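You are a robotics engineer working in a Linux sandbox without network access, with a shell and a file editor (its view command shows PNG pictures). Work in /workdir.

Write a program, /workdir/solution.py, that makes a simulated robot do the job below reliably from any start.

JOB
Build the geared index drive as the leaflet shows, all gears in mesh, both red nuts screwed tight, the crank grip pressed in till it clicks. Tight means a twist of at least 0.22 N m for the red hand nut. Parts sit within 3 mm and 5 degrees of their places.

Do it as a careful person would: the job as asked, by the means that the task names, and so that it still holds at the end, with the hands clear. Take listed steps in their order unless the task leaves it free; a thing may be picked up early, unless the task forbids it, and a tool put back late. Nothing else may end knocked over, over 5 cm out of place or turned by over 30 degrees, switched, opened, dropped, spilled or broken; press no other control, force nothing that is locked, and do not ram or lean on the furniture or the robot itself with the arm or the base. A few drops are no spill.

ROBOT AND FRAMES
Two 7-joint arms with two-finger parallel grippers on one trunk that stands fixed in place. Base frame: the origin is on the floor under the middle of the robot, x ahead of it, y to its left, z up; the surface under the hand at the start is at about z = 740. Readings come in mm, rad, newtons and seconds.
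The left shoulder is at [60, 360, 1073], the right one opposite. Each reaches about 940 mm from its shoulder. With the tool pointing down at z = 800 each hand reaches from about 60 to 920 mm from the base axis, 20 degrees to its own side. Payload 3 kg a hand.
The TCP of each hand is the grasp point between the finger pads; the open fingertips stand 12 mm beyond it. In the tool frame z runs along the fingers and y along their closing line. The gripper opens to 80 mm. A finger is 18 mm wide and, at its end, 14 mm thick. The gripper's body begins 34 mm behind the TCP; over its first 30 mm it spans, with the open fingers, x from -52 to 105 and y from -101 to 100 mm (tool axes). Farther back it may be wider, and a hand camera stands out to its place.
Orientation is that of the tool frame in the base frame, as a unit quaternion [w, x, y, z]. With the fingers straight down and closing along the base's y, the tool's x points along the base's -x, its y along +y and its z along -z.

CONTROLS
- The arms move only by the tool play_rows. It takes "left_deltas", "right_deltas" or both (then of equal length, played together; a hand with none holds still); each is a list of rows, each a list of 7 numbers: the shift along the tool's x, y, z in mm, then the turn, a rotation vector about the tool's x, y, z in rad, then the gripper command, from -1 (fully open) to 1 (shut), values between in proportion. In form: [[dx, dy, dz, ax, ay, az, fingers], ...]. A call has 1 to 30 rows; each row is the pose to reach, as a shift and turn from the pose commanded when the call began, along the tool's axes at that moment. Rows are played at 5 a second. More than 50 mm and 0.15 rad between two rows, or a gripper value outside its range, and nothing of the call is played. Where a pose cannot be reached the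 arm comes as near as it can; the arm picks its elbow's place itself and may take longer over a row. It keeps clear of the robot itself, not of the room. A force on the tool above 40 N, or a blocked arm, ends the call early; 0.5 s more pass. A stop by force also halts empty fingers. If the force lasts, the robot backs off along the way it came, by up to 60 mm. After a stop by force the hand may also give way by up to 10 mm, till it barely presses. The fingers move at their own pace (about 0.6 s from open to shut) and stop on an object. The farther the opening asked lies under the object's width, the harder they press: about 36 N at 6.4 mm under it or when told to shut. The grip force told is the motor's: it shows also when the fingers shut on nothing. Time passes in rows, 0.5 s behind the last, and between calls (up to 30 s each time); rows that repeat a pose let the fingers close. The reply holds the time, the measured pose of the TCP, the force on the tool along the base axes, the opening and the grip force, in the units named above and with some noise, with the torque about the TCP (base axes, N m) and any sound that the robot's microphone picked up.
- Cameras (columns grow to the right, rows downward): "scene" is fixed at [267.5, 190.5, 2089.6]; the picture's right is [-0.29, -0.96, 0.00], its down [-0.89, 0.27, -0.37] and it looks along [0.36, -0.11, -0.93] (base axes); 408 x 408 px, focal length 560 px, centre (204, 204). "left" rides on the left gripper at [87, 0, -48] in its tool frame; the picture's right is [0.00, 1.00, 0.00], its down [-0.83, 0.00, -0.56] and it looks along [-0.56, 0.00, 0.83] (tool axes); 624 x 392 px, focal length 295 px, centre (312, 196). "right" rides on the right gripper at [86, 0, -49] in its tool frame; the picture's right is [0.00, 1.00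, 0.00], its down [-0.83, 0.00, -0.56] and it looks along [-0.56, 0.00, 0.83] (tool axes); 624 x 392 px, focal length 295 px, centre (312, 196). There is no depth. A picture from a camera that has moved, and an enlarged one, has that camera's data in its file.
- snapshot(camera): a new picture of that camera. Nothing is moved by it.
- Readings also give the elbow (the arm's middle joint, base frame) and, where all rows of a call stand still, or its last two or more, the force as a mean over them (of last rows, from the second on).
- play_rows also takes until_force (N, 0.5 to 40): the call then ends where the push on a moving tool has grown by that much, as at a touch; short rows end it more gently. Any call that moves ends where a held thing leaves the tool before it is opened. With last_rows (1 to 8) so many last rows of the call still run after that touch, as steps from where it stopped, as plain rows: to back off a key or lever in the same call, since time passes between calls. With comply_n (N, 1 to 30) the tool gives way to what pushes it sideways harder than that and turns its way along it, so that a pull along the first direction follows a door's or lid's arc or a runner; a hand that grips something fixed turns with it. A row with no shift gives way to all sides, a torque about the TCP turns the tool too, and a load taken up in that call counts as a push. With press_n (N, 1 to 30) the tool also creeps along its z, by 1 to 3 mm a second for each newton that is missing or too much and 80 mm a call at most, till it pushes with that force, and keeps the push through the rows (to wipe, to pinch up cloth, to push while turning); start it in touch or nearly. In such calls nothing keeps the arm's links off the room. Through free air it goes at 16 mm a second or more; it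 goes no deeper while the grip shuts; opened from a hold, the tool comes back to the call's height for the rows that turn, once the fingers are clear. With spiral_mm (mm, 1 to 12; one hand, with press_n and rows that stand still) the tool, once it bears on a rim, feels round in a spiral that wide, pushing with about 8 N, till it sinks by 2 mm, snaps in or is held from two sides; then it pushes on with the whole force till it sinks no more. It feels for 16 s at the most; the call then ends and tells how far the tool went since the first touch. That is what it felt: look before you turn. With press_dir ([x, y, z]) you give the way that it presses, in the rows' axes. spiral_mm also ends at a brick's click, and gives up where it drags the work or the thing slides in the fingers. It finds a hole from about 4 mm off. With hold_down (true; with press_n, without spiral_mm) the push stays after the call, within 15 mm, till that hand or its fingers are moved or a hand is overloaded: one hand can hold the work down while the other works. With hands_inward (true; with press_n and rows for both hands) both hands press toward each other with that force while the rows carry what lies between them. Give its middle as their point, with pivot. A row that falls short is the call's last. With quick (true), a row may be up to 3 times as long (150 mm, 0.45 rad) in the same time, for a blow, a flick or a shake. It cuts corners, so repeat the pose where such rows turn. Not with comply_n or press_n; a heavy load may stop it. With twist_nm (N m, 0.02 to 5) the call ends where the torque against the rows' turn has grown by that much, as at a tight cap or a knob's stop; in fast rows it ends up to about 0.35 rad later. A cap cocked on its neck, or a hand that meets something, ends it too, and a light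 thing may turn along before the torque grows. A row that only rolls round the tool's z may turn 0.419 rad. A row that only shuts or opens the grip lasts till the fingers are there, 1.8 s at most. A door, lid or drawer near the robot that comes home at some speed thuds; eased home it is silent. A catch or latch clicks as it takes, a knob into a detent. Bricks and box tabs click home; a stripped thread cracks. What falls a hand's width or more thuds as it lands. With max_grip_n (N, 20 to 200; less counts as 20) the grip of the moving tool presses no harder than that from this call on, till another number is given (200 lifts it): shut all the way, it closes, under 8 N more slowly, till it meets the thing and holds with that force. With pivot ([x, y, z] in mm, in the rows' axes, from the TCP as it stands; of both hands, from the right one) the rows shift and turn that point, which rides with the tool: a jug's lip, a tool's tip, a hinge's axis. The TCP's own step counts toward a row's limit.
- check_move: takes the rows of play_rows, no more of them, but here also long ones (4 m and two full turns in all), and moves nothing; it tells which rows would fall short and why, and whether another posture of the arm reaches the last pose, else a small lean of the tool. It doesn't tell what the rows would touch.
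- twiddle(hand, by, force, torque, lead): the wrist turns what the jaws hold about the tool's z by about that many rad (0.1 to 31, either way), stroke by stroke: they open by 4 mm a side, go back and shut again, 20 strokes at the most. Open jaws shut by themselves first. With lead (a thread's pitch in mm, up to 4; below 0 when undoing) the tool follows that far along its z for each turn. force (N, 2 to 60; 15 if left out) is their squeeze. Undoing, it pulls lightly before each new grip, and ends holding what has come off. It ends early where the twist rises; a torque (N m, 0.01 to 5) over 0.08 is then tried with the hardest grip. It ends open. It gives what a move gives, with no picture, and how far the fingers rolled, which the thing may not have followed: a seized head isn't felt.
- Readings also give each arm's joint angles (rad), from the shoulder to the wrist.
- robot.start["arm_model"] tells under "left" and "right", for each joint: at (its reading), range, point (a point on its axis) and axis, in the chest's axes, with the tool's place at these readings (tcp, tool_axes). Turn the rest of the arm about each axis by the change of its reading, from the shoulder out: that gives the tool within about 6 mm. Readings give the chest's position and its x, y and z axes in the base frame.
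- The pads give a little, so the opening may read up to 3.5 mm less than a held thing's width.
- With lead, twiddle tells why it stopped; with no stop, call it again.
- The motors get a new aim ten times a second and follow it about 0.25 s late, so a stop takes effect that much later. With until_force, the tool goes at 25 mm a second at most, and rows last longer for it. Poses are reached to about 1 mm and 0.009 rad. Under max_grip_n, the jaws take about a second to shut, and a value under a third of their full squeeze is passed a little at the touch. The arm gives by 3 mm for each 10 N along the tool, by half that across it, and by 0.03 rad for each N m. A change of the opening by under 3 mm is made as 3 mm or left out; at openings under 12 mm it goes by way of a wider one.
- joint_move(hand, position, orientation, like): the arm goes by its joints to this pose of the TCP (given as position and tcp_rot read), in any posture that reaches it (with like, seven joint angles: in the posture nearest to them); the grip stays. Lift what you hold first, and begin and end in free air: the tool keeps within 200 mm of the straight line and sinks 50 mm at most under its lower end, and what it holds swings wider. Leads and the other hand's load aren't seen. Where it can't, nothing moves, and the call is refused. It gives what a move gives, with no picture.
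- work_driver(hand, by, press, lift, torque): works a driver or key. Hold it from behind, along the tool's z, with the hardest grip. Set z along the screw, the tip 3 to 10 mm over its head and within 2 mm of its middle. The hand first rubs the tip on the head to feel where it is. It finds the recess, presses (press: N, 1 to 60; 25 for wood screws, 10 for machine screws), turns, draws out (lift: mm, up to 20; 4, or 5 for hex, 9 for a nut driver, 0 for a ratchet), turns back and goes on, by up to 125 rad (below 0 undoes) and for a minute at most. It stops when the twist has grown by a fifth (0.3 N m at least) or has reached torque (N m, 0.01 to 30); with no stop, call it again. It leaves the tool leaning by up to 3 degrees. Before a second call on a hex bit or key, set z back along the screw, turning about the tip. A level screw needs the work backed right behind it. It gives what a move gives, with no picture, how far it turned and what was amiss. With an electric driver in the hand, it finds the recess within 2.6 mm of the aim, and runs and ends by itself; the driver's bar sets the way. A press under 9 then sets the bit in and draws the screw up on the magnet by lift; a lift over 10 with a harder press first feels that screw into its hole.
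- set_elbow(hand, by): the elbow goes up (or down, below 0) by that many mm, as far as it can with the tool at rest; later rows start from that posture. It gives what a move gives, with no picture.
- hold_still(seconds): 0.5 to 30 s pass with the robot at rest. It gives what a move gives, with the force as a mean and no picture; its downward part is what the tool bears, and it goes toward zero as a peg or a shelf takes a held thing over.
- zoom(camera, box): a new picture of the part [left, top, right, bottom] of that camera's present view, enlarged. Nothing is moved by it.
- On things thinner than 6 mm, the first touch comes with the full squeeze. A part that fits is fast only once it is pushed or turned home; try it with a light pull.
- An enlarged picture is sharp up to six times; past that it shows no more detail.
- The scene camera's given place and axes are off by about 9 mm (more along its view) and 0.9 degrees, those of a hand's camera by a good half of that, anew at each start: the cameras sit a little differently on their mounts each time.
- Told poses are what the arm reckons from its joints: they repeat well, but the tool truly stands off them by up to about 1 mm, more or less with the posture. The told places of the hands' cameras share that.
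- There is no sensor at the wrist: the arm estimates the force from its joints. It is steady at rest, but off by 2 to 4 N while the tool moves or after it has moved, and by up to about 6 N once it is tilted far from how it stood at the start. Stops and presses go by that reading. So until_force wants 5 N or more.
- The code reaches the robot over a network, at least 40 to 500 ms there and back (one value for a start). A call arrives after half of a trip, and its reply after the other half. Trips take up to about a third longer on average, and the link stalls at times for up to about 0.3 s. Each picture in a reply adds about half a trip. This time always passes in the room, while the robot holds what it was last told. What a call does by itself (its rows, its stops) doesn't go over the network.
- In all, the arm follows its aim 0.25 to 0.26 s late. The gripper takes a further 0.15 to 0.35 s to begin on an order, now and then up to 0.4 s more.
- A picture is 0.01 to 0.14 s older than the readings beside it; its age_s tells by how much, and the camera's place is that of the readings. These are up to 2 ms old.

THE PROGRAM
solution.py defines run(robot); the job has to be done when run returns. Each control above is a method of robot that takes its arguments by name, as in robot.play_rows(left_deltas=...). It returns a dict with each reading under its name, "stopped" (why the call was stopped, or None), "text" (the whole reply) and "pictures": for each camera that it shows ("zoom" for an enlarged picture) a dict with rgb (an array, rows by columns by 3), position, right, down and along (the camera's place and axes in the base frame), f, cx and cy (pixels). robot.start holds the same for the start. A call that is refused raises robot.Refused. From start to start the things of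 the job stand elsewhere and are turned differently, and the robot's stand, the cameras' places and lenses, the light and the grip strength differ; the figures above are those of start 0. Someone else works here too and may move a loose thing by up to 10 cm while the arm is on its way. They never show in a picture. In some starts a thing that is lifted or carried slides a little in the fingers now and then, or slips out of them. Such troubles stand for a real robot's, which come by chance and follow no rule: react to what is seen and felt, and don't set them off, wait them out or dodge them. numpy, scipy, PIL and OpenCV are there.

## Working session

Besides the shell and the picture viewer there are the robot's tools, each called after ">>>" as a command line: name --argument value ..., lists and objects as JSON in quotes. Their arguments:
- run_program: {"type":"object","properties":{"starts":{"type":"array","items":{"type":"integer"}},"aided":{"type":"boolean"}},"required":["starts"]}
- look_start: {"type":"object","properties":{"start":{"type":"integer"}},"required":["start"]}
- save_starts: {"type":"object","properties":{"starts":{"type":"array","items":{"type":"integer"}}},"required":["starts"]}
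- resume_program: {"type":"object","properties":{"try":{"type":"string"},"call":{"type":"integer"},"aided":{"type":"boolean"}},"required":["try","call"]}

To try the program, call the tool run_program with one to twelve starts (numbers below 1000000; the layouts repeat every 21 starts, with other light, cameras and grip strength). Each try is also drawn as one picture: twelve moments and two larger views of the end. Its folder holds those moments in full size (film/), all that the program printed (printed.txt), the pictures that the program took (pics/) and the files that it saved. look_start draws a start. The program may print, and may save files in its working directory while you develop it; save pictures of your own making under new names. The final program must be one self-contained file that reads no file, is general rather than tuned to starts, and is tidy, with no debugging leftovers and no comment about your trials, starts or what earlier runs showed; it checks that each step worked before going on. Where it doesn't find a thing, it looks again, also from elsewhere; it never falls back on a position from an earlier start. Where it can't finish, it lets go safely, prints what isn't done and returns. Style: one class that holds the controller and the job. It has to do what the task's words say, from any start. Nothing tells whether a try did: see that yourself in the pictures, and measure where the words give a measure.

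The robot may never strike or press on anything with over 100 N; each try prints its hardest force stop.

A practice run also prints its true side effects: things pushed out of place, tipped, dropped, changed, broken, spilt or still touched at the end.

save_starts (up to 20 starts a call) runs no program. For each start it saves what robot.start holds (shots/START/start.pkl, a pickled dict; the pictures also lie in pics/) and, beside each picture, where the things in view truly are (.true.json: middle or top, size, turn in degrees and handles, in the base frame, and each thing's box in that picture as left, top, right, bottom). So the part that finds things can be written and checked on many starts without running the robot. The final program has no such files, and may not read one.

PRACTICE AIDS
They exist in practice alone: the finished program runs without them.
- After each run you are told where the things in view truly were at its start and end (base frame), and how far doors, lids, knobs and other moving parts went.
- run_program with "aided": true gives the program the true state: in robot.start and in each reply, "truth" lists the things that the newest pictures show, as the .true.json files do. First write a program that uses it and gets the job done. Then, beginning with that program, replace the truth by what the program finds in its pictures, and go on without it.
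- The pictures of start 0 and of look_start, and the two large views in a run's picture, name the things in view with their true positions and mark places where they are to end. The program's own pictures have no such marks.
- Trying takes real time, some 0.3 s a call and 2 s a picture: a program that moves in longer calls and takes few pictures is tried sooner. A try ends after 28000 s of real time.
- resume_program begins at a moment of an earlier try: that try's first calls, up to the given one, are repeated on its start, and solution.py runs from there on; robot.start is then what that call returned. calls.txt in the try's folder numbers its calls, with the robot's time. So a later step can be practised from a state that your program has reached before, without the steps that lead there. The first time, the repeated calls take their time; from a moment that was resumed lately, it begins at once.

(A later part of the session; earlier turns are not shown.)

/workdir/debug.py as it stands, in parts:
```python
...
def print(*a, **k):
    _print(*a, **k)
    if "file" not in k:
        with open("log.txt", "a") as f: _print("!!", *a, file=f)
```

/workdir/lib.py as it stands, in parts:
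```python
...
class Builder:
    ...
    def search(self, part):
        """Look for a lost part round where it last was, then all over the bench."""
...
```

>>> run_program --starts '[11,12,13,14,15,16,17,18,19,20]' --aided false

```text
start 11: the program ran to its end; ended at 1332 s after 574 calls; force stops 0; side effects: none; picture: runs/033_start11/film.png
truly, at the start (base frame, mm): short white spacer middle [620.0, 305.0, 753.0], turned -103.0 degrees; short white spacer middle [634.0, 363.0, 753.0], turned -103.0 degrees; tall blue spacer middle [648.0, 422.0, 759.0], turned -103.0 degrees; middle gear middle [644.0, -178.0, 752.0], turned -50.0 degrees; crank gear middle [841.0, 310.0, 760.0], turned -59.0 degrees; walnut pinion middle [643.0, -309.0, 746.0], turned -53.0 degrees; marked index gear middle [791.0, -312.0, 752.0], turned -85.0 degrees; beech pillar middle [683.0, 290.0, 771.0], turned -103.0 degrees; beech pillar middle [697.0, 348.0, 771.0], turned -103.0 degrees; cherry bridge middle [862.0, 100.0, 746.0], turned -90.0 degrees; crank arm middle [849.0, 396.0, 746.0], turned -70.0 degrees; red hand nut middle [757.0, -187.0, 749.0], turned -106.0 degrees; red hand nut middle [863.0, -109.0, 749.0], turned -101.0 degrees; crank grip middle [711.0, 407.0, 771.0], turned -103.0 degrees; peg board middle [666.0, 358.0, 751.0], turned -103.0 degrees; drive base middle [730.0, 70.0, 785.0], turned -90.0 degrees
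truly, at the end (base frame, mm): middle gear middle [750.0, 114.0, 778.0], turned 90.0 degrees; crank gear middle [687.0, 150.0, 786.0], turned -77.0 degrees; walnut pinion middle [750.0, 114.0, 784.0], turned 0.0 degrees; marked index gear middle [750.0, 30.0, 791.0], turned -85.0 degrees; beech pillar middle [750.0, -49.0, 780.0], turned 160.0 degrees; beech pillar middle [749.0, 181.0, 780.0], turned -103.0 degrees; cherry bridge middle [750.0, 67.0, 809.0], turned -90.0 degrees; crank arm middle [684.0, 163.0, 800.0], turned 103.0 degrees; red hand nut middle [749.0, 181.0, 824.0], turned -117.0 degrees; red hand nut middle [750.0, -49.0, 824.0], turned -117.0 degrees; crank grip middle [680.0, 180.0, 816.0], turned -118.0 degrees; peg board middle [666.0, 358.0, 751.0], turned -103.0 degrees
The drive is built.

start 12: the program ran to its end; ended at 1681 s after 655 calls; force stops 0; side effects: none; picture: runs/033_start12/film.png
truly, at the start (base frame, mm): short white spacer middle [585.0, 289.0, 753.0], turned -95.0 degrees; short white spacer middle [590.0, 349.0, 753.0], turned -95.0 degrees; tall blue spacer middle [596.0, 409.0, 759.0], turned -95.0 degrees; middle gear middle [688.0, -146.0, 752.0], turned -90.0 degrees; crank gear middle [836.0, 284.0, 760.0], turned -120.0 degrees; walnut pinion middle [600.0, -337.0, 746.0], turned -109.0 degrees; marked index gear middle [862.0, -323.0, 752.0], turned -88.0 degrees; beech pillar middle [649.0, 283.0, 771.0], turned -95.0 degrees; beech pillar middle [655.0, 343.0, 771.0], turned -95.0 degrees; cherry bridge middle [859.0, 58.0, 746.0], turned -89.0 degrees; crank arm middle [787.0, 374.0, 746.0], turned -78.0 degrees; red hand nut middle [877.0, -117.0, 749.0], turned -87.0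 degrees; red hand nut middle [841.0, -182.0, 749.0], turned -70.0 degrees; crank grip middle [661.0, 402.0, 771.0], turned -95.0 degrees; peg board middle [623.0, 348.0, 751.0], turned -95.0 degrees; drive base middle [730.0, 70.0, 785.0], turned -90.0 degrees
truly, at the end (base frame, mm): middle gear middle [750.0, 114.0, 778.0], turned 0.0 degrees; crank gear middle [687.0, 150.0, 786.0], turned -77.0 degrees; walnut pinion middle [750.0, 114.0, 784.0], turned -90.0 degrees; marked index gear middle [750.0, 30.0, 791.0], turned -84.0 degrees; beech pillar middle [750.0, -49.0, 780.0], turned 146.0 degrees; beech pillar middle [749.0, 181.0, 780.0], turned -111.0 degrees; cherry bridge middle [750.0, 66.0, 809.0], turned -90.0 degrees; crank arm middle [684.0, 163.0, 800.0], turned 103.0 degrees; red hand nut middle [749.0, -49.0, 824.0], turned -116.0 degrees; red hand nut middle [750.0, 181.0, 824.0], turned -55.0 degrees; crank grip middle [680.0, 180.0, 816.0], turned -112.0 degrees; peg board middle [623.0, 348.0, 751.0], turned -95.0 degrees
Trouble: the blue spacer slipped out of the fingers
Trouble: the index gear isn't where it was seen
Trouble: the nut has moved
The drive is built.

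start 13: the program ran to its end; ended at 1390 s after 577 calls; force stops 0; side effects: none; picture: runs/033_start13/film.png
truly, at the start (base frame, mm): short white spacer middle [627.0, 317.0, 753.0], turned -105.0 degrees; short white spacer middle [642.0, 375.0, 753.0], turned -105.0 degrees; tall blue spacer middle [657.0, 433.0, 759.0], turned -105.0 degrees; middle gear middle [651.0, -170.0, 752.0], turned -90.0 degrees; crank gear middle [838.0, 289.0, 760.0], turned -68.0 degrees; walnut pinion middle [652.0, -344.0, 746.0], turned -104.0 degrees; marked index gear middle [834.0, -282.0, 752.0], turned -89.0 degrees; beech pillar middle [690.0, 300.0, 771.0], turned -105.0 degrees; beech pillar middle [705.0, 358.0, 771.0], turned -105.0 degrees; cherry bridge middle [854.0, 36.0, 746.0], turned -89.0 degrees; crank arm middle [810.0, 404.0, 746.0], turned -115.0 degrees; red hand nut middle [741.0, -173.0, 749.0], turned -69.0 degrees; red hand nut middle [771.0, -112.0, 749.0], turned -100.0 degrees; crank grip middle [720.0, 416.0, 771.0], turned -105.0 degrees; drive base middle [730.0, 70.0, 785.0], turned -90.0 degrees; peg board middle [674.0, 369.0, 751.0], turned -105.0 degrees
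truly, at the end (base frame, mm): middle gear middle [750.0, 114.0, 778.0], turned 0.0 degrees; crank gear middle [687.0, 150.0, 786.0], turned -76.0 degrees; walnut pinion middle [750.0, 114.0, 784.0], turned -90.0 degrees; marked index gear middle [750.0, 30.0, 791.0], turned -84.0 degrees; beech pillar middle [750.0, 181.0, 780.0], turned -128.0 degrees; beech pillar middle [750.0, -48.0, 780.0], turned 157.0 degrees; cherry bridge middle [749.0, 67.0, 809.0], turned -90.0 degrees; crank arm middle [684.0, 163.0, 800.0], turned 104.0 degrees; red hand nut middle [750.0, -49.0, 824.0], turned -118.0 degrees; red hand nut middle [749.0, 181.0, 824.0], turned -176.0 degrees; crank grip middle [680.0, 180.0, 817.0], turned -120.0 degrees; peg board middle [674.0, 370.0, 751.0], turned -105.0 degrees
Trouble: the crank gear slipped out of the fingers
The drive is built.

start 14: the program ran to its end; ended at 1272 s after 595 calls; force stops 0; side effects: none; picture: runs/033_start14/film.png
truly, at the start (base frame, mm): short white spacer middle [601.0, 286.0, 753.0], turned -75.0 degrees; short white spacer middle [586.0, 344.0, 753.0], turned -75.0 degrees; tall blue spacer middle [571.0, 402.0, 759.0], turned -75.0 degrees; middle gear middle [648.0, -172.0, 752.0], turned -76.0 degrees; crank gear middle [835.0, 285.0, 760.0], turned -52.0 degrees; walnut pinion middle [652.0, -324.0, 746.0], turned -68.0 degrees; marked index gear middle [784.0, -314.0, 752.0], turned -97.0 degrees; beech pillar middle [664.0, 302.0, 771.0], turned -75.0 degrees; beech pillar middle [649.0, 360.0, 771.0], turned -75.0 degrees; cherry bridge middle [874.0, 96.0, 746.0], turned -90.0 degrees; crank arm middle [810.0, 407.0, 746.0], turned -127.0 degrees; red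 hand nut middle [792.0, -113.0, 749.0], turned -91.0 degrees; red hand nut middle [875.0, -202.0, 749.0], turned -66.0 degrees; crank grip middle [634.0, 418.0, 771.0], turned -75.0 degrees; peg board middle [617.0, 354.0, 751.0], turned -75.0 degrees; drive base middle [730.0, 70.0, 785.0], turned -90.0 degrees
truly, at the end (base frame, mm): middle gear middle [749.0, 114.0, 778.0], turned 91.0 degrees; crank gear middle [687.0, 150.0, 786.0], turned -75.0 degrees; walnut pinion middle [750.0, 114.0, 784.0], turned -87.0 degrees; marked index gear middle [749.0, 30.0, 791.0], turned -75.0 degrees; beech pillar middle [750.0, 181.0, 780.0], turned -94.0 degrees; beech pillar middle [749.0, -49.0, 780.0], turned -160.0 degrees; cherry bridge middle [750.0, 66.0, 809.0], turned -90.0 degrees; crank arm middle [683.0, 163.0, 800.0], turned 105.0 degrees; red hand nut middle [749.0, -49.0, 824.0], turned -119.0 degrees; red hand nut middle [749.0, 181.0, 824.0], turned -51.0 degrees; crank grip middle [679.0, 180.0, 816.0], turned -89.0 degrees; peg board middle [617.0, 354.0, 751.0], turned -75.0 degrees
Trouble: the nut isn't where it was seen
The drive is built.

start 15: the program ran to its end; ended at 1265 s after 558 calls; force stops 0; side effects: none; picture: runs/033_start15/film.png
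truly, at the start (base frame, mm): short white spacer middle [620.0, 349.0, 753.0], turned -104.0 degrees; short white spacer middle [635.0, 408.0, 753.0], turned -104.0 degrees; tall blue spacer middle [649.0, 466.0, 759.0], turned -104.0 degrees; middle gear middle [676.0, -169.0, 752.0], turned -67.0 degrees; crank gear middle [860.0, 323.0, 760.0], turned -92.0 degrees; walnut pinion middle [669.0, -321.0, 746.0], turned -76.0 degrees; marked index gear middle [847.0, -303.0, 752.0], turned -81.0 degrees; beech pillar middle [683.0, 334.0, 771.0], turned -104.0 degrees; beech pillar middle [698.0, 392.0, 771.0], turned -104.0 degrees; cherry bridge middle [873.0, 66.0, 746.0], turned -95.0 degrees; crank arm middle [795.0, 422.0, 746.0], turned -64.0 degrees; red hand nut middle [813.0, -145.0, 749.0], turned -85.0 degrees; red hand nut middle [888.0, -102.0, 749.0], turned -74.0 degrees; crank grip middle [712.0, 450.0, 771.0], turned -104.0 degrees; drive base middle [730.0, 70.0, 785.0], turned -90.0 degrees; peg board middle [667.0, 402.0, 751.0], turned -104.0 degrees
truly, at the end (base frame, mm): middle gear middle [749.0, 116.0, 778.0], turned 90.0 degrees; crank gear middle [687.0, 152.0, 786.0], turned -77.0 degrees; walnut pinion middle [749.0, 115.0, 784.0], turned -90.0 degrees; marked index gear middle [749.0, 32.0, 791.0], turned -84.0 degrees; beech pillar middle [749.0, 183.0, 780.0], turned -129.0 degrees; beech pillar middle [749.0, -47.0, 780.0], turned 165.0 degrees; cherry bridge middle [749.0, 68.0, 809.0], turned -90.0 degrees; crank arm middle [684.0, 165.0, 800.0], turned 103.0 degrees; red hand nut middle [749.0, -47.0, 824.0], turned -58.0 degrees; red hand nut middle [749.0, 183.0, 824.0], turned 65.0 degrees; crank grip middle [680.0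, 182.0, 817.0], turned -134.0 degrees; peg board middle [667.0, 402.0, 751.0], turned -104.0 degrees
The drive is built.

start 16: the program ran to its end; ended at 1358 s after 630 calls; force stops 0; side effects: none; picture: runs/033_start16/film.png
truly, at the start (base frame, mm): short white spacer middle [612.0, 367.0, 753.0], turned -121.0 degrees; short white spacer middle [643.0, 419.0, 753.0], turned -121.0 degrees; tall blue spacer middle [674.0, 471.0, 759.0], turned -121.0 degrees; middle gear middle [663.0, -201.0, 752.0], turned -87.0 degrees; crank gear middle [868.0, 305.0, 760.0], turned -89.0 degrees; walnut pinion middle [698.0, -334.0, 746.0], turned -111.0 degrees; marked index gear middle [829.0, -324.0, 752.0], turned -86.0 degrees; beech pillar middle [668.0, 334.0, 771.0], turned -121.0 degrees; beech pillar middle [699.0, 386.0, 771.0], turned -121.0 degrees; cherry bridge middle [871.0, 50.0, 746.0], turned -81.0 degrees; crank arm middle [935.0, 362.0, 746.0], turned -75.0 degrees; red hand nut middle [781.0, -120.0, 749.0], turned -104.0 degrees; red hand nut middle [764.0, -188.0, 749.0], turned -125.0 degrees; crank grip middle [730.0, 437.0, 771.0], turned -121.0 degrees; drive base middle [730.0, 70.0, 785.0], turned -90.0 degrees; peg board middle [672.0, 405.0, 751.0], turned -121.0 degrees
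truly, at the end (base frame, mm): middle gear middle [749.0, 114.0, 778.0], turned -89.0 degrees; crank gear middle [687.0, 151.0, 786.0], turned -76.0 degrees; walnut pinion middle [749.0, 114.0, 784.0], turned -89.0 degrees; marked index gear middle [750.0, 31.0, 791.0], turned -84.0 degrees; beech pillar middle [750.0, -48.0, 780.0], turned 160.0 degrees; beech pillar middle [749.0, 182.0, 780.0], turned -125.0 degrees; cherry bridge middle [750.0, 67.0, 809.0], turned -90.0 degrees; crank arm middle [684.0, 164.0, 800.0], turned 104.0 degrees; red hand nut middle [749.0, 182.0, 824.0], turned -174.0 degrees; crank grip middle [680.0, 180.0, 817.0], turned -129.0 degrees; peg board middle [672.0, 405.0, 751.0], turned -121.0 degrees
Trouble: the pinion slipped out of the fingers
Trouble: the index gear isn't where it was seen
The drive is built.

start 17: the program ran to its end; ended at 1444 s after 618 calls; force stops 0; side effects: none; picture: runs/033_start17/film.png
truly, at the start (base frame, mm): short white spacer middle [669.0, 282.0, 753.0], turned -70.0 degrees; short white spacer middle [648.0, 338.0, 753.0], turned -70.0 degrees; tall blue spacer middle [627.0, 395.0, 759.0], turned -70.0 degrees; middle gear middle [703.0, -187.0, 752.0], turned -96.0 degrees; crank gear middle [814.0, 284.0, 760.0], turned -86.0 degrees; walnut pinion middle [644.0, -336.0, 746.0], turned -76.0 degrees; marked index gear middle [866.0, -309.0, 752.0], turned -93.0 degrees; beech pillar middle [730.0, 305.0, 771.0], turned -70.0 degrees; beech pillar middle [709.0, 361.0, 771.0], turned -70.0 degrees; cherry bridge middle [864.0, 103.0, 746.0], turned -94.0 degrees; crank arm middle [825.0, 367.0, 746.0], turned -125.0 degrees; red hand nut middle [865.0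, -98.0, 749.0], turned -109.0 degrees; red hand nut middle [815.0, -159.0, 749.0], turned -110.0 degrees; crank grip middle [688.0, 417.0, 771.0], turned -70.0 degrees; peg board middle [677.0, 352.0, 751.0], turned -70.0 degrees; drive base middle [730.0, 70.0, 785.0], turned -90.0 degrees
truly, at the end (base frame, mm): middle gear middle [750.0, 114.0, 778.0], turned -90.0 degrees; crank gear middle [688.0, 150.0, 786.0], turned -74.0 degrees; walnut pinion middle [751.0, 113.0, 784.0], turned -90.0 degrees; marked index gear middle [750.0, 30.0, 791.0], turned -84.0 degrees; beech pillar middle [751.0, 180.0, 780.0], turned -71.0 degrees; beech pillar middle [751.0, -49.0, 780.0], turned -159.0 degrees; cherry bridge middle [751.0, 66.0, 809.0], turned -90.0 degrees; crank arm middle [684.0, 163.0, 800.0], turned 106.0 degrees; red hand nut middle [750.0, 181.0, 824.0], turned -122.0 degrees; crank grip middle [679.0, 179.0, 817.0], turned -80.0 degrees; peg board middle [677.0, 352.0, 751.0], turned -70.0 degrees
Trouble: the crank arm can't be fitted as it is held
The drive is built.

start 18: the program ran to its end; ended at 1280 s after 583 calls; force stops 0; side effects: none; picture: runs/033_start18/film.png
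truly, at the start (base frame, mm): short white spacer middle [612.0, 314.0, 753.0], turned -70.0 degrees; short white spacer middle [592.0, 371.0, 753.0], turned -70.0 degrees; tall blue spacer middle [572.0, 427.0, 759.0], turned -70.0 degrees; middle gear middle [653.0, -173.0, 752.0], turned -64.0 degrees; crank gear middle [839.0, 294.0, 760.0], turned -102.0 degrees; walnut pinion middle [707.0, -334.0, 746.0], turned -92.0 degrees; marked index gear middle [837.0, -316.0, 752.0], turned -86.0 degrees; beech pillar middle [674.0, 336.0, 771.0], turned -70.0 degrees; beech pillar middle [653.0, 393.0, 771.0], turned -70.0 degrees; cherry bridge middle [884.0, 89.0, 746.0], turned -86.0 degrees; crank arm middle [908.0, 352.0, 746.0], turned -82.0 degrees; red hand nut middle [774.0, -203.0, 749.0], turned -109.0 degrees; red hand nut middle [827.0, -114.0, 749.0], turned -90.0 degrees; crank grip middle [633.0, 449.0, 771.0], turned -70.0 degrees; peg board middle [622.0, 384.0, 751.0], turned -70.0 degrees; drive base middle [730.0, 70.0, 785.0], turned -90.0 degrees
truly, at the end (base frame, mm): middle gear middle [750.0, 114.0, 778.0], turned 91.0 degrees; crank gear middle [688.0, 150.0, 786.0], turned -78.0 degrees; walnut pinion middle [750.0, 114.0, 784.0], turned -89.0 degrees; marked index gear middle [750.0, 30.0, 791.0], turned -84.0 degrees; beech pillar middle [750.0, 181.0, 780.0], turned -82.0 degrees; beech pillar middle [750.0, -49.0, 780.0], turned -159.0 degrees; cherry bridge middle [750.0, 66.0, 809.0], turned -90.0 degrees; crank arm middle [685.0, 163.0, 800.0], turned 102.0 degrees; red hand nut middle [750.0, 181.0, 824.0], turned -112.0 degrees; red hand nut middle [750.0, -49.0, 824.0], turned -177.0 degrees; crank grip middle [681.0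, 180.0, 816.0], turned -100.0 degrees; peg board middle [622.0, 385.0, 751.0], turned -70.0 degrees
Trouble: the nut slipped out of the fingers
The drive is built.

start 19: the program ran to its end; ended at 1472 s after 576 calls; force stops 0; side effects: none; picture: runs/033_start19/film.png
truly, at the start (base frame, mm): short white spacer middle [646.0, 298.0, 753.0], turned -67.0 degrees; short white spacer middle [623.0, 353.0, 753.0], turned -67.0 degrees; tall blue spacer middle [599.0, 408.0, 759.0], turned -67.0 degrees; middle gear middle [654.0, -200.0, 752.0], turned -94.0 degrees; crank gear middle [934.0, 275.0, 760.0], turned -101.0 degrees; walnut pinion middle [638.0, -335.0, 746.0], turned -93.0 degrees; marked index gear middle [842.0, -322.0, 752.0], turned -72.0 degrees; beech pillar middle [706.0, 323.0, 771.0], turned -67.0 degrees; beech pillar middle [683.0, 379.0, 771.0], turned -67.0 degrees; cherry bridge middle [890.0, 64.0, 746.0], turned -91.0 degrees; crank arm middle [846.0, 421.0, 746.0], turned -53.0 degrees; red hand nut middle [747.0, -166.0, 749.0], turned -54.0 degrees; red hand nut middle [819.0, -155.0, 749.0], turned -60.0 degrees; crank grip middle [659.0, 434.0, 771.0], turned -67.0 degrees; peg board middle [652.0, 368.0, 751.0], turned -67.0 degrees; drive base middle [730.0, 70.0, 785.0], turned -90.0 degrees
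truly, at the end (base frame, mm): middle gear middle [750.0, 114.0, 778.0], turned 2.0 degrees; crank gear middle [687.0, 150.0, 786.0], turned -76.0 degrees; walnut pinion middle [750.0, 114.0, 784.0], turned -86.0 degrees; marked index gear middle [749.0, 30.0, 791.0], turned -28.0 degrees; beech pillar middle [749.0, -49.0, 780.0], turned -156.0 degrees; beech pillar middle [749.0, 180.0, 780.0], turned -83.0 degrees; cherry bridge middle [750.0, 66.0, 809.0], turned -90.0 degrees; crank arm middle [684.0, 163.0, 800.0], turned 104.0 degrees; red hand nut middle [750.0, 181.0, 824.0], turned -113.0 degrees; crank grip middle [679.0, 180.0, 816.0], turned -51.0 degrees; peg board middle [652.0, 368.0, 751.0], turned -67.0 degrees
The drive is built.

start 20: the program ran to its end; ended at 1477 s after 597 calls; force stops 0; side effects: none; picture: runs/033_start20/film.png
truly, at the start (base frame, mm): short white spacer middle [656.0, 308.0, 753.0], turned -76.0 degrees; short white spacer middle [641.0, 366.0, 753.0], turned -76.0 degrees; tall blue spacer middle [627.0, 424.0, 759.0], turned -76.0 degrees; middle gear middle [706.0, -178.0, 752.0], turned -86.0 degrees; crank gear middle [810.0, 304.0, 760.0], turned -56.0 degrees; walnut pinion middle [592.0, -206.0, 746.0], turned -90.0 degrees; marked index gear middle [781.0, -308.0, 752.0], turned -89.0 degrees; beech pillar middle [719.0, 324.0, 771.0], turned -76.0 degrees; beech pillar middle [704.0, 382.0, 771.0], turned -76.0 degrees; cherry bridge middle [863.0, 38.0, 746.0], turned -92.0 degrees; crank arm middle [870.0, 390.0, 746.0], turned -110.0 degrees; red hand nut middle [800.0, -124.0, 749.0], turned -118.0 degrees; red hand nut middle [841.0, -201.0, 749.0], turned -118.0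 degrees; crank grip middle [690.0, 440.0, 771.0], turned -76.0 degrees; drive base middle [730.0, 70.0, 785.0], turned -90.0 degrees; peg board middle [672.0, 377.0, 751.0], turned -76.0 degrees
truly, at the end (base frame, mm): middle gear middle [750.0, 114.0, 778.0], turned 0.0 degrees; crank gear middle [687.0, 150.0, 786.0], turned -78.0 degrees; walnut pinion middle [750.0, 113.0, 784.0], turned -90.0 degrees; marked index gear middle [750.0, 30.0, 791.0], turned -84.0 degrees; beech pillar middle [749.0, 181.0, 780.0], turned -84.0 degrees; beech pillar middle [750.0, -49.0, 780.0], turned -143.0 degrees; cherry bridge middle [750.0, 65.0, 809.0], turned -90.0 degrees; crank arm middle [684.0, 163.0, 800.0], turned 102.0 degrees; red hand nut middle [750.0, 181.0, 824.0], turned 112.0 degrees; red hand nut middle [750.0, -49.0, 824.0], turned -116.0 degrees; crank grip middle [680.0, 180.0, 816.0], turned -92.0 degrees; peg board middle [672.0, 376.0, 751.0], turned -76.0 degrees
Trouble: the blue spacer slipped out of the fingers
Trouble: the index gear isn't where it was seen
The drive is built.
```

```bash
cd /workdir && ls runs/033_start16 runs/033_start16/film; ls runs/033_start16/pics | tail -5; tail -30 runs/033_start16/calls.txt | cut -c1-220
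```

```text
runs/033_start16:
calls.txt
film
film.png
pics
printed.txt
solution.py

runs/033_start16/film:
00_0s.png
01_35s.png
02_77s.png
03_117s.png
04_214s.png
05_296s.png
06_367s.png
07_529s.png
08_733s.png
09_965s.png
10_1181s.png
11_1358s.png
682_left.png
683_zoom.json
683_zoom.png
684_zoom.json
684_zoom.png
601 1309.5 s play_rows
602 1312.7 s play_rows
603 1313.6 s play_rows
604 1314.5 s play_rows
605 1316.5 s play_rows
606 1317.9 s play_rows
607 1321.1 s play_rows
608 1322.6 s play_rows
609 1324.4 s play_rows
610 1325.5 s play_rows
611 1327.9 s play_rows
612 1329.2 s play_rows
613 1333.2 s play_rows
614 1334.4 s hold_still
615 1334.4 s snapshot
616 1334.5 s zoom
617 1334.7 s zoom
618 1339.8 s play_rows
619 1341.3 s play_rows
620 1343.3 s play_rows
621 1344.8 s play_rows
622 1345.8 s play_rows
623 1348.1 s play_rows
624 1349.5 s play_rows
625 1353.5 s play_rows
626 1354.6 s hold_still
627 1354.7 s snapshot
628 1354.7 s zoom
629 1354.9 s zoom
630 1357.9 s play_rows
```

View /workdir/runs/033_start16/film.png

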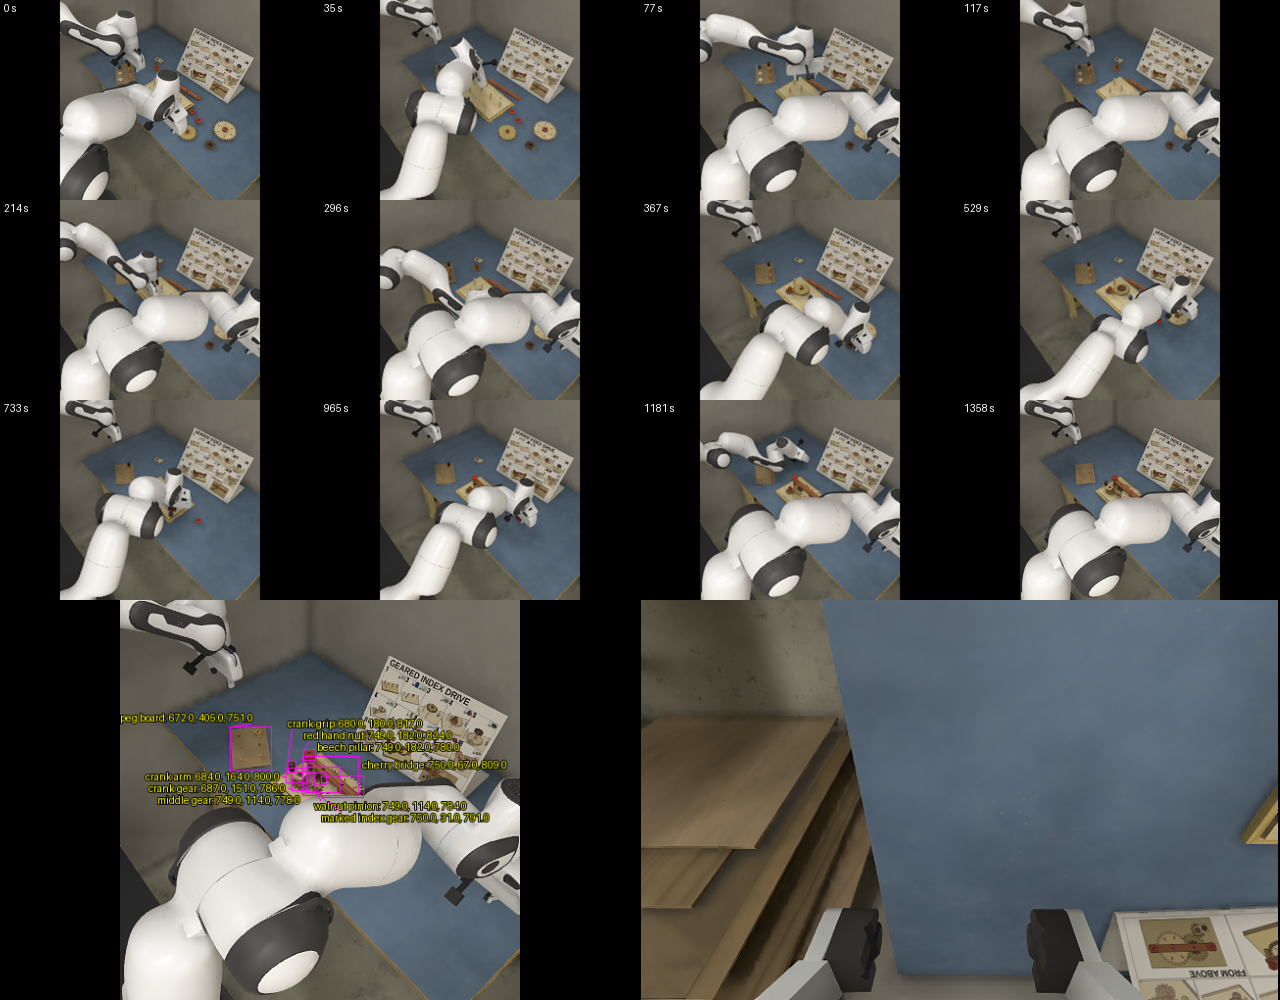

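```bash
cd /workdir && cat mont.py; for s in 11 12 13 14 15 16 17 18 19 20; do ls runs/033_start$s/pics/*_left.png | sort -t/ -k4 -n | tail -1; done > /tmp/l.txt; cat /tmp/l.txt; python mont.py /tmp/ends_a.png 2 1 $(head -6 /tmp/l.txt); python mont.py /tmp/ends_b.png 2 1 $(tail -4 /tmp/l.txt)
```

```text
import sys
from PIL import Image, ImageDraw
out=sys.argv[1]; cols=int(sys.argv[2]); sc=float(sys.argv[3]); fs=sys.argv[4:]
ims=[Image.open(f).convert('RGB') for f in fs]
ims=[m.resize((int(m.width*sc),int(m.height*sc)),Image.LANCZOS) if sc!=1 else m for m in ims]
w=max(m.width for m in ims);h=max(m.height for m in ims)
o=Image.new('RGB',(w*cols,h*((len(ims)+cols-1)//cols)))
for i,m in enumerate(ims):
    ImageDraw.Draw(m).text((3,3),fs[i].split('/')[-1],fill=(255,255,0))
    o.paste(m,((i%cols)*w,(i//cols)*h))
o.save(out)
runs/033_start11/pics/629_left.png
runs/033_start12/pics/714_left.png
runs/033_start13/pics/631_left.png
runs/033_start14/pics/645_left.png
runs/033_start15/pics/610_left.png
runs/033_start16/pics/682_left.png
runs/033_start17/pics/674_left.png
runs/033_start18/pics/634_left.png
runs/033_start19/pics/632_left.png
runs/033_start20/pics/652_left.png
```

View /tmp/ends_a.png

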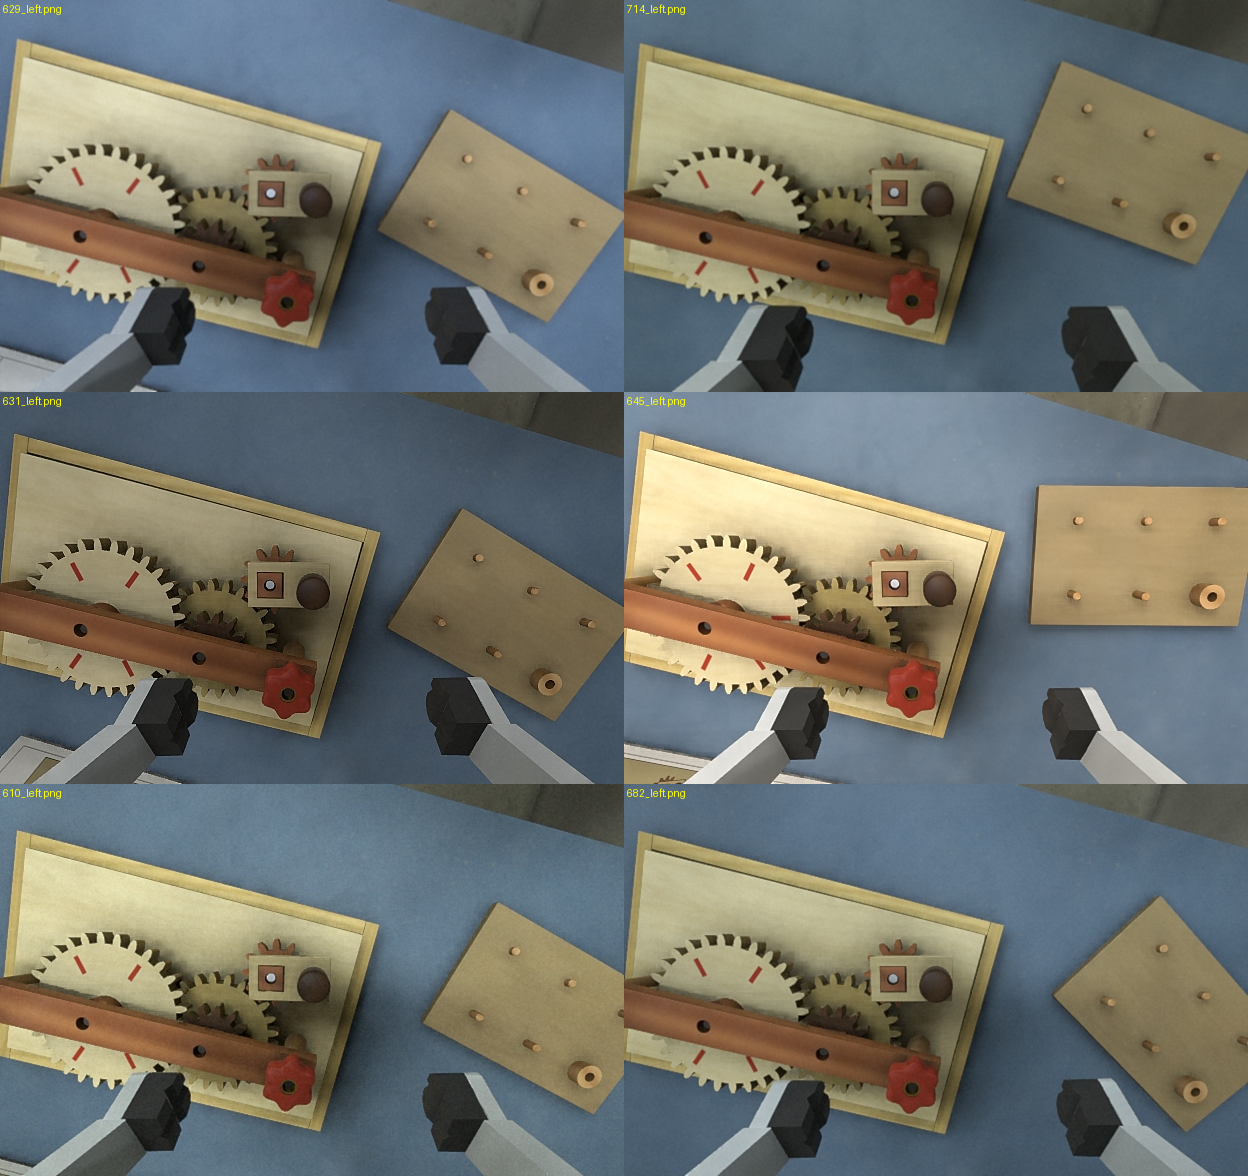

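View /tmp/ends_b.png

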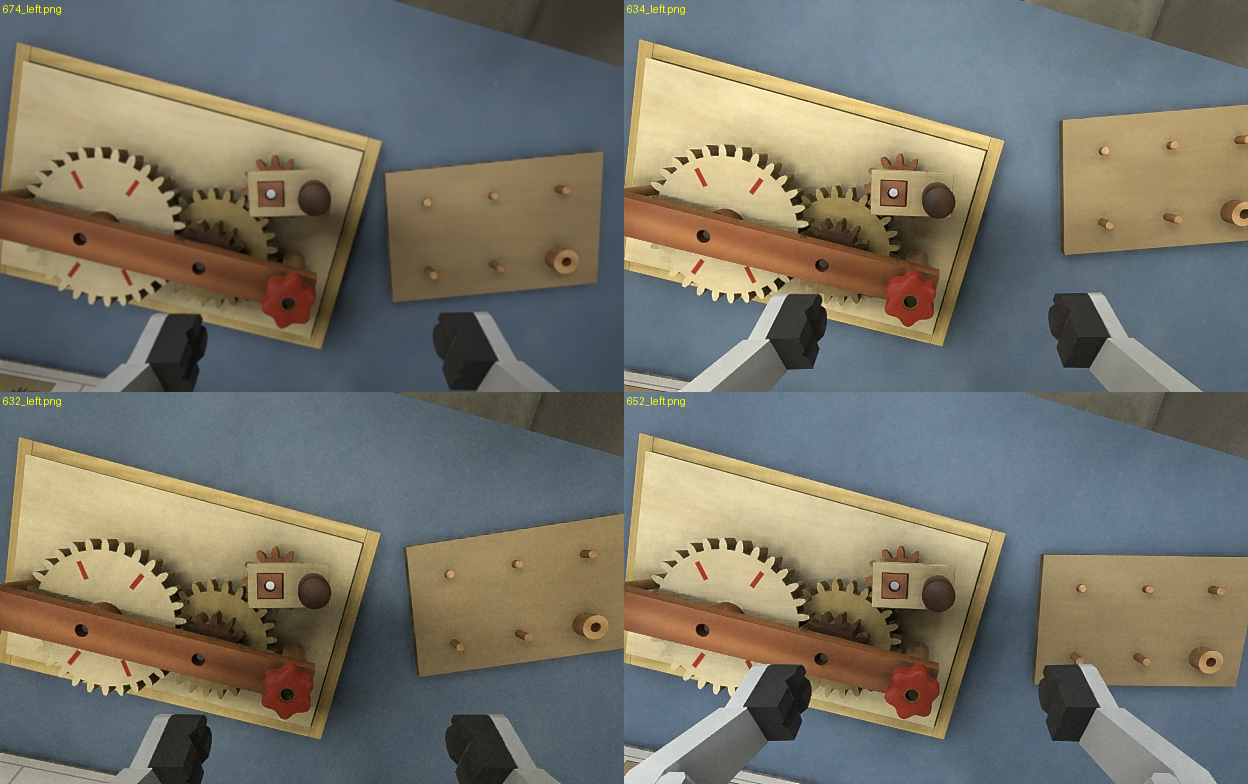

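```bash
cd /workdir && python - <<'E'
import glob,json,re,numpy as np
from PIL import Image, ImageDraw
tiles=[]
for s in (16,17,19):
    fs=sorted(glob.glob(f'runs/033_start{s}/pics/*.json'),key=lambda f:int(re.search(r'/(\d+)_',f.split('pics')[1]).group(1)))
    ok=[]
    for f in fs:
        d=json.load(open(f))
        if 'scene' in f: continue
        try: p=np.array([749.5,-49,830])-d['position']
        except Exception as e: print(d.keys()); break
        z=p@d['along']; u=d['cx']+d['f']*(p@d['right'])/z; v=d['cy']+d['f']*(p@d['down'])/z
        im=Image.open(f.replace('.json','.png'))
        if z>0 and 25<u<im.width-25 and 25<v<im.height-25: ok.append(f.replace('.json','.png'))
    print(s,ok[-3:],fs[-1])
    tiles+=ok[-2:]
open('/tmp/l.txt','w').write(' '.join(tiles))
E
python mont.py /tmp/nuts.png 2 1 $(cat /tmp/l.txt); for s in 11 12 13 14 15 16 17 18 19 20; do echo $s $(grep -c twiddle runs/033_start$s/calls.txt); done
```

```text
16 ['runs/033_start16/pics/549_zoom.png', 'runs/033_start16/pics/573_zoom.png', 'runs/033_start16/pics/600_left.png'] runs/033_start16/pics/684_zoom.json
17 ['runs/033_start17/pics/546_zoom.png', 'runs/033_start17/pics/549_zoom.png', 'runs/033_start17/pics/570_zoom.png'] runs/033_start17/pics/676_zoom.json
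19 ['runs/033_start19/pics/542_right.png', 'runs/033_start19/pics/543_zoom.png', 'runs/033_start19/pics/567_zoom.png'] runs/033_start19/pics/634_zoom.json
11 6
12 6
13 6
14 6
15 6
16 6
17 6
18 6
19 6
20 6
```

View /tmp/nuts.png

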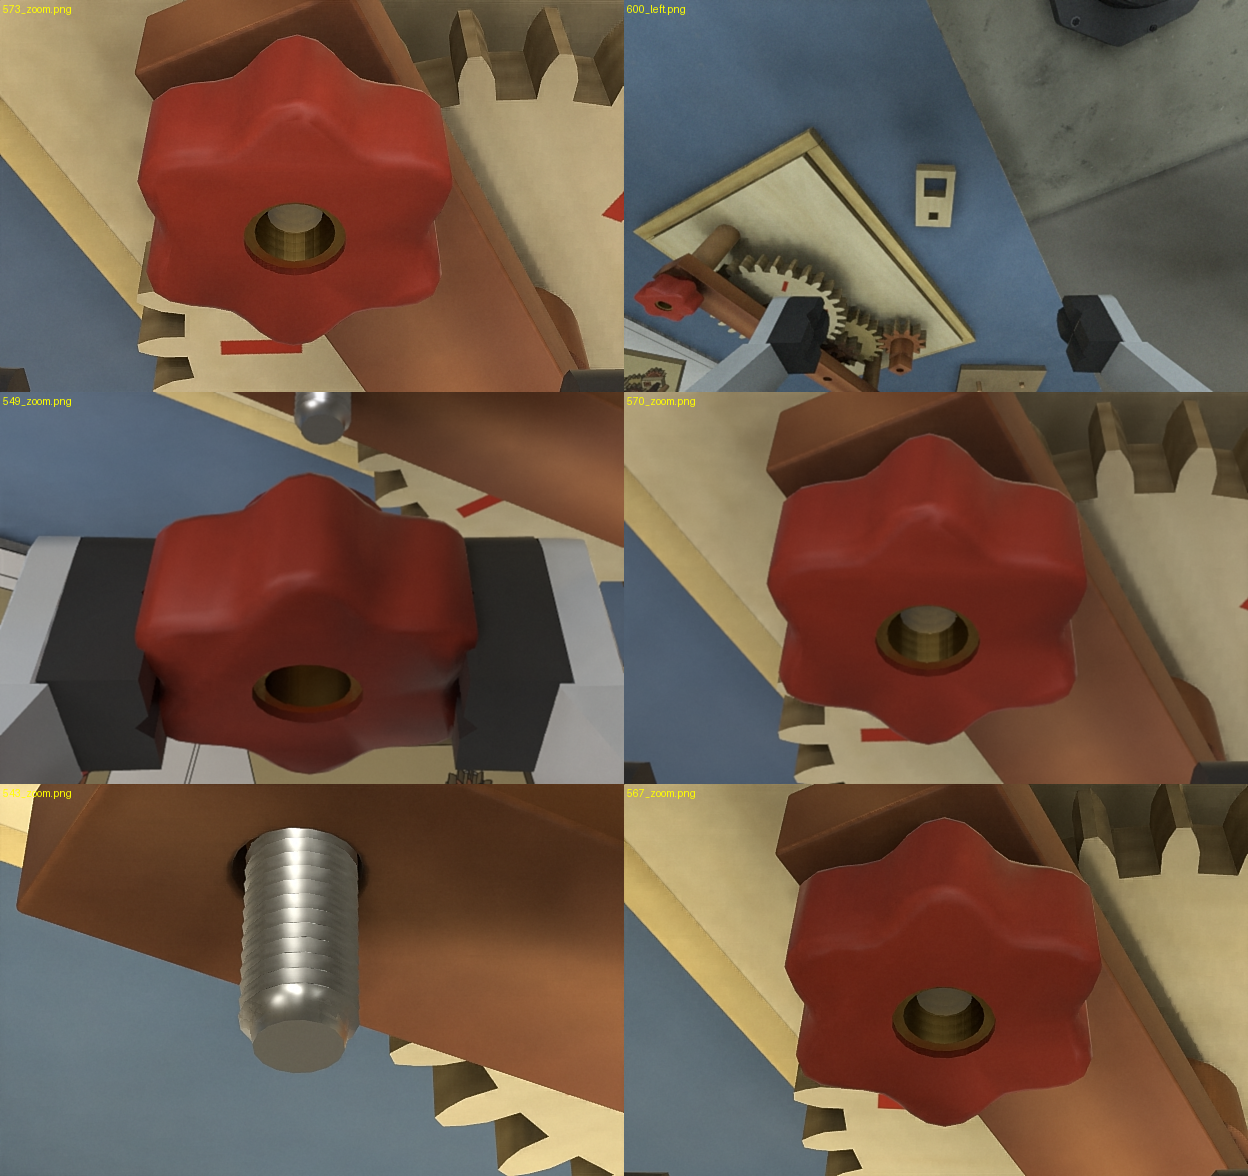

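```bash
cd /workdir && for d in runs/029_start1*; do echo -n "$d  "; tail -1 $d/truth.txt | tr ';' '\n' | grep -i "crank arm\|crank grip" | tr '\n' ' '; grep " lean 0\.\| lean 1\.00" $d/log.txt | grep "o[0-9]* lean" | tail -1 | sed 's/.*local//'; done; cat crk.py | head -30
```

```text
runs/029_start126   crank arm [684.0, 163.0, 800.0] y103 t4  crank grip [679.0, 181.0, 816.0] y-103 t4  <-110.1 -48.7 36.8 yaw -164.6 lean 3.4>
runs/029_start127   crank arm [684.0, 163.0, 800.0] y102 t1  crank grip [680.0, 180.0, 816.0] y-114 t1  <-110.1 -49.9 36.5 yaw -162.9 lean 1.6>
runs/029_start128   crank arm [686.0, 163.0, 800.0] y102 t2  crank grip [682.0, 180.0, 816.0] y-116 t2  <-110.8 -48.4 37.3 yaw -164.6 lean 2.1>
runs/029_start129   crank arm [683.0, 163.0, 800.0] y104 t4  crank grip [679.0, 181.0, 816.0] y-97 t4  <-109.2 -50.2 36.9 yaw -164.8 lean 3.5>
runs/029_start130   crank arm [692.0, 162.0, 800.0] y67 t1  crank grip [699.0, 178.0, 817.0] y-118 t1  <-106.2 -31.4 37.2 yaw 158.1 lean 0.7>
runs/029_start131   crank arm [683.0, 162.0, 800.0] y105 t5  crank grip [678.0, 180.0, 815.0] y-114 t5  <-107.5 -51.2 36.4 yaw -163.2 lean 4.4>
runs/029_start132   crank arm [683.0, 163.0, 800.0] y105 t4  crank grip [678.0, 181.0, 816.0] y-95 t4  <-108.6 -51.3 36.4 yaw -164.6 lean 4.1>
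runs/029_start133   crank arm [684.0, 163.0, 800.0] y104 t4  crank grip [680.0, 181.0, 816.0] y-111 t4  <-110.6 -48.9 36.3 yaw -165.0 lean 3.3>
runs/029_start134   crank arm [685.0, 163.0, 800.0] y96 t1  crank grip [683.0, 181.0, 817.0] y-133 t1  <-110.1 -45.0 37.6 yaw -166.8 lean 0.9>
runs/029_start135   crank arm [684.0, 163.0, 800.0] y102 t2  crank grip [681.0, 180.0, 816.0] y-102 t2  <-107.8 -48.5 36.4 yaw -165.9 lean 1.5>
runs/029_start136   crank arm [685.0, 163.0, 800.0] y101 t5  crank grip [681.0, 181.0, 815.0] y-100 t5  <-110.4 -47.7 36.2 yaw -164.8 lean 4.5>
import re,sys
for run in sys.argv[1:]:
    print('==',run)
    T={int(l.split()[0]):l for l in open(run+'/truth.txt')}
    for l in open(run+'/log.txt'):
        m=re.match(r'\[(\d+) ',l)
        if 'TARGET' in l or '!!' in l: print(l.strip()[:80])
        elif m and '  tip ' in l: s=l.split('tip')[1].strip()
        elif m and 'fitted crank arm' in l: a=re.search(r'arm (\S+) .*local <(\S+ \S+) \S+ yaw (\S+) lean (\S+)>',l).groups()
        elif m and re.search(r'o\d+ lean',l):
            print('  tip',s,'arm',a,'grip',re.search(r'lean (\S+) .*lean (\S+)>$',l.strip()).groups(),'true',re.findall(r'crank (arm) \[[^\]]*\] y(-?\d+) t(\d+)',T[int(m[1])]))
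```

```bash
cd /workdir && python - <<'E'
import re
for s in range(11,21):
    L=[l.split() for l in open(f'runs/033_start{s}/calls.txt') if l[0].isdigit()]
    seq=''.join({'snapshot':'S','zoom':'Z','hold_still':'h','play_rows':'p','twiddle':'T'}.get(l[-1],'?') for l in L)
    tail=seq[-110:]
    m=re.search(r'((?:p{7,12}hSZZ)+)p*$',seq)
    print(s,'seating rounds',m.group(1).count('SZZ') if m else None, tail[-70:])
E
```

```text
11 seating rounds 1 ZpphZpppppppphZphZpppppppphZpphZpppppppphZphZpppppppppppppppppppphSZZp
12 seating rounds 1 ZpphZpppppppphZphZZppppppppphZpphZpppppppphZphZpppppppppppppppppphSZZp
13 seating rounds 1 hZpphZpppppppphZphZppppppppphZpphZpppppppphZphZpppppppppppppppppphSZZp
14 seating rounds 2 hZphZpppppppphZphZpppppppphZphZpppppppppppppppppppppphSZZpppppppphSZZp
15 seating rounds 1 phZppphZppppppphZphZppppppppphZphZpppppppphZphZpppppppppppppppppphSZZp
16 seating rounds 2 pphZphZZpppppppphZphZpppppppphZphZppppppppppppppppppphSZZpppppppphSZZp
17 seating rounds 2 phZphZpppppppphZphZpppppppphZphZZpppppppppppppppppppphSZZpppppppphSZZp
18 seating rounds 1 ppphZpppppppphZphZZpppppppphZpphZpppppppphZphZppppppppppppppppppphSZZp
19 seating rounds 1 phZpphZpppppppphZphZpppppppphZphZpppppppphZphZppppppppppppppppppphSZZp
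20 seating rounds 1 ZpphZpppppppphZphZpppppppphZpphZpppppppphZphZpppppppppppppppppppphSZZp
```

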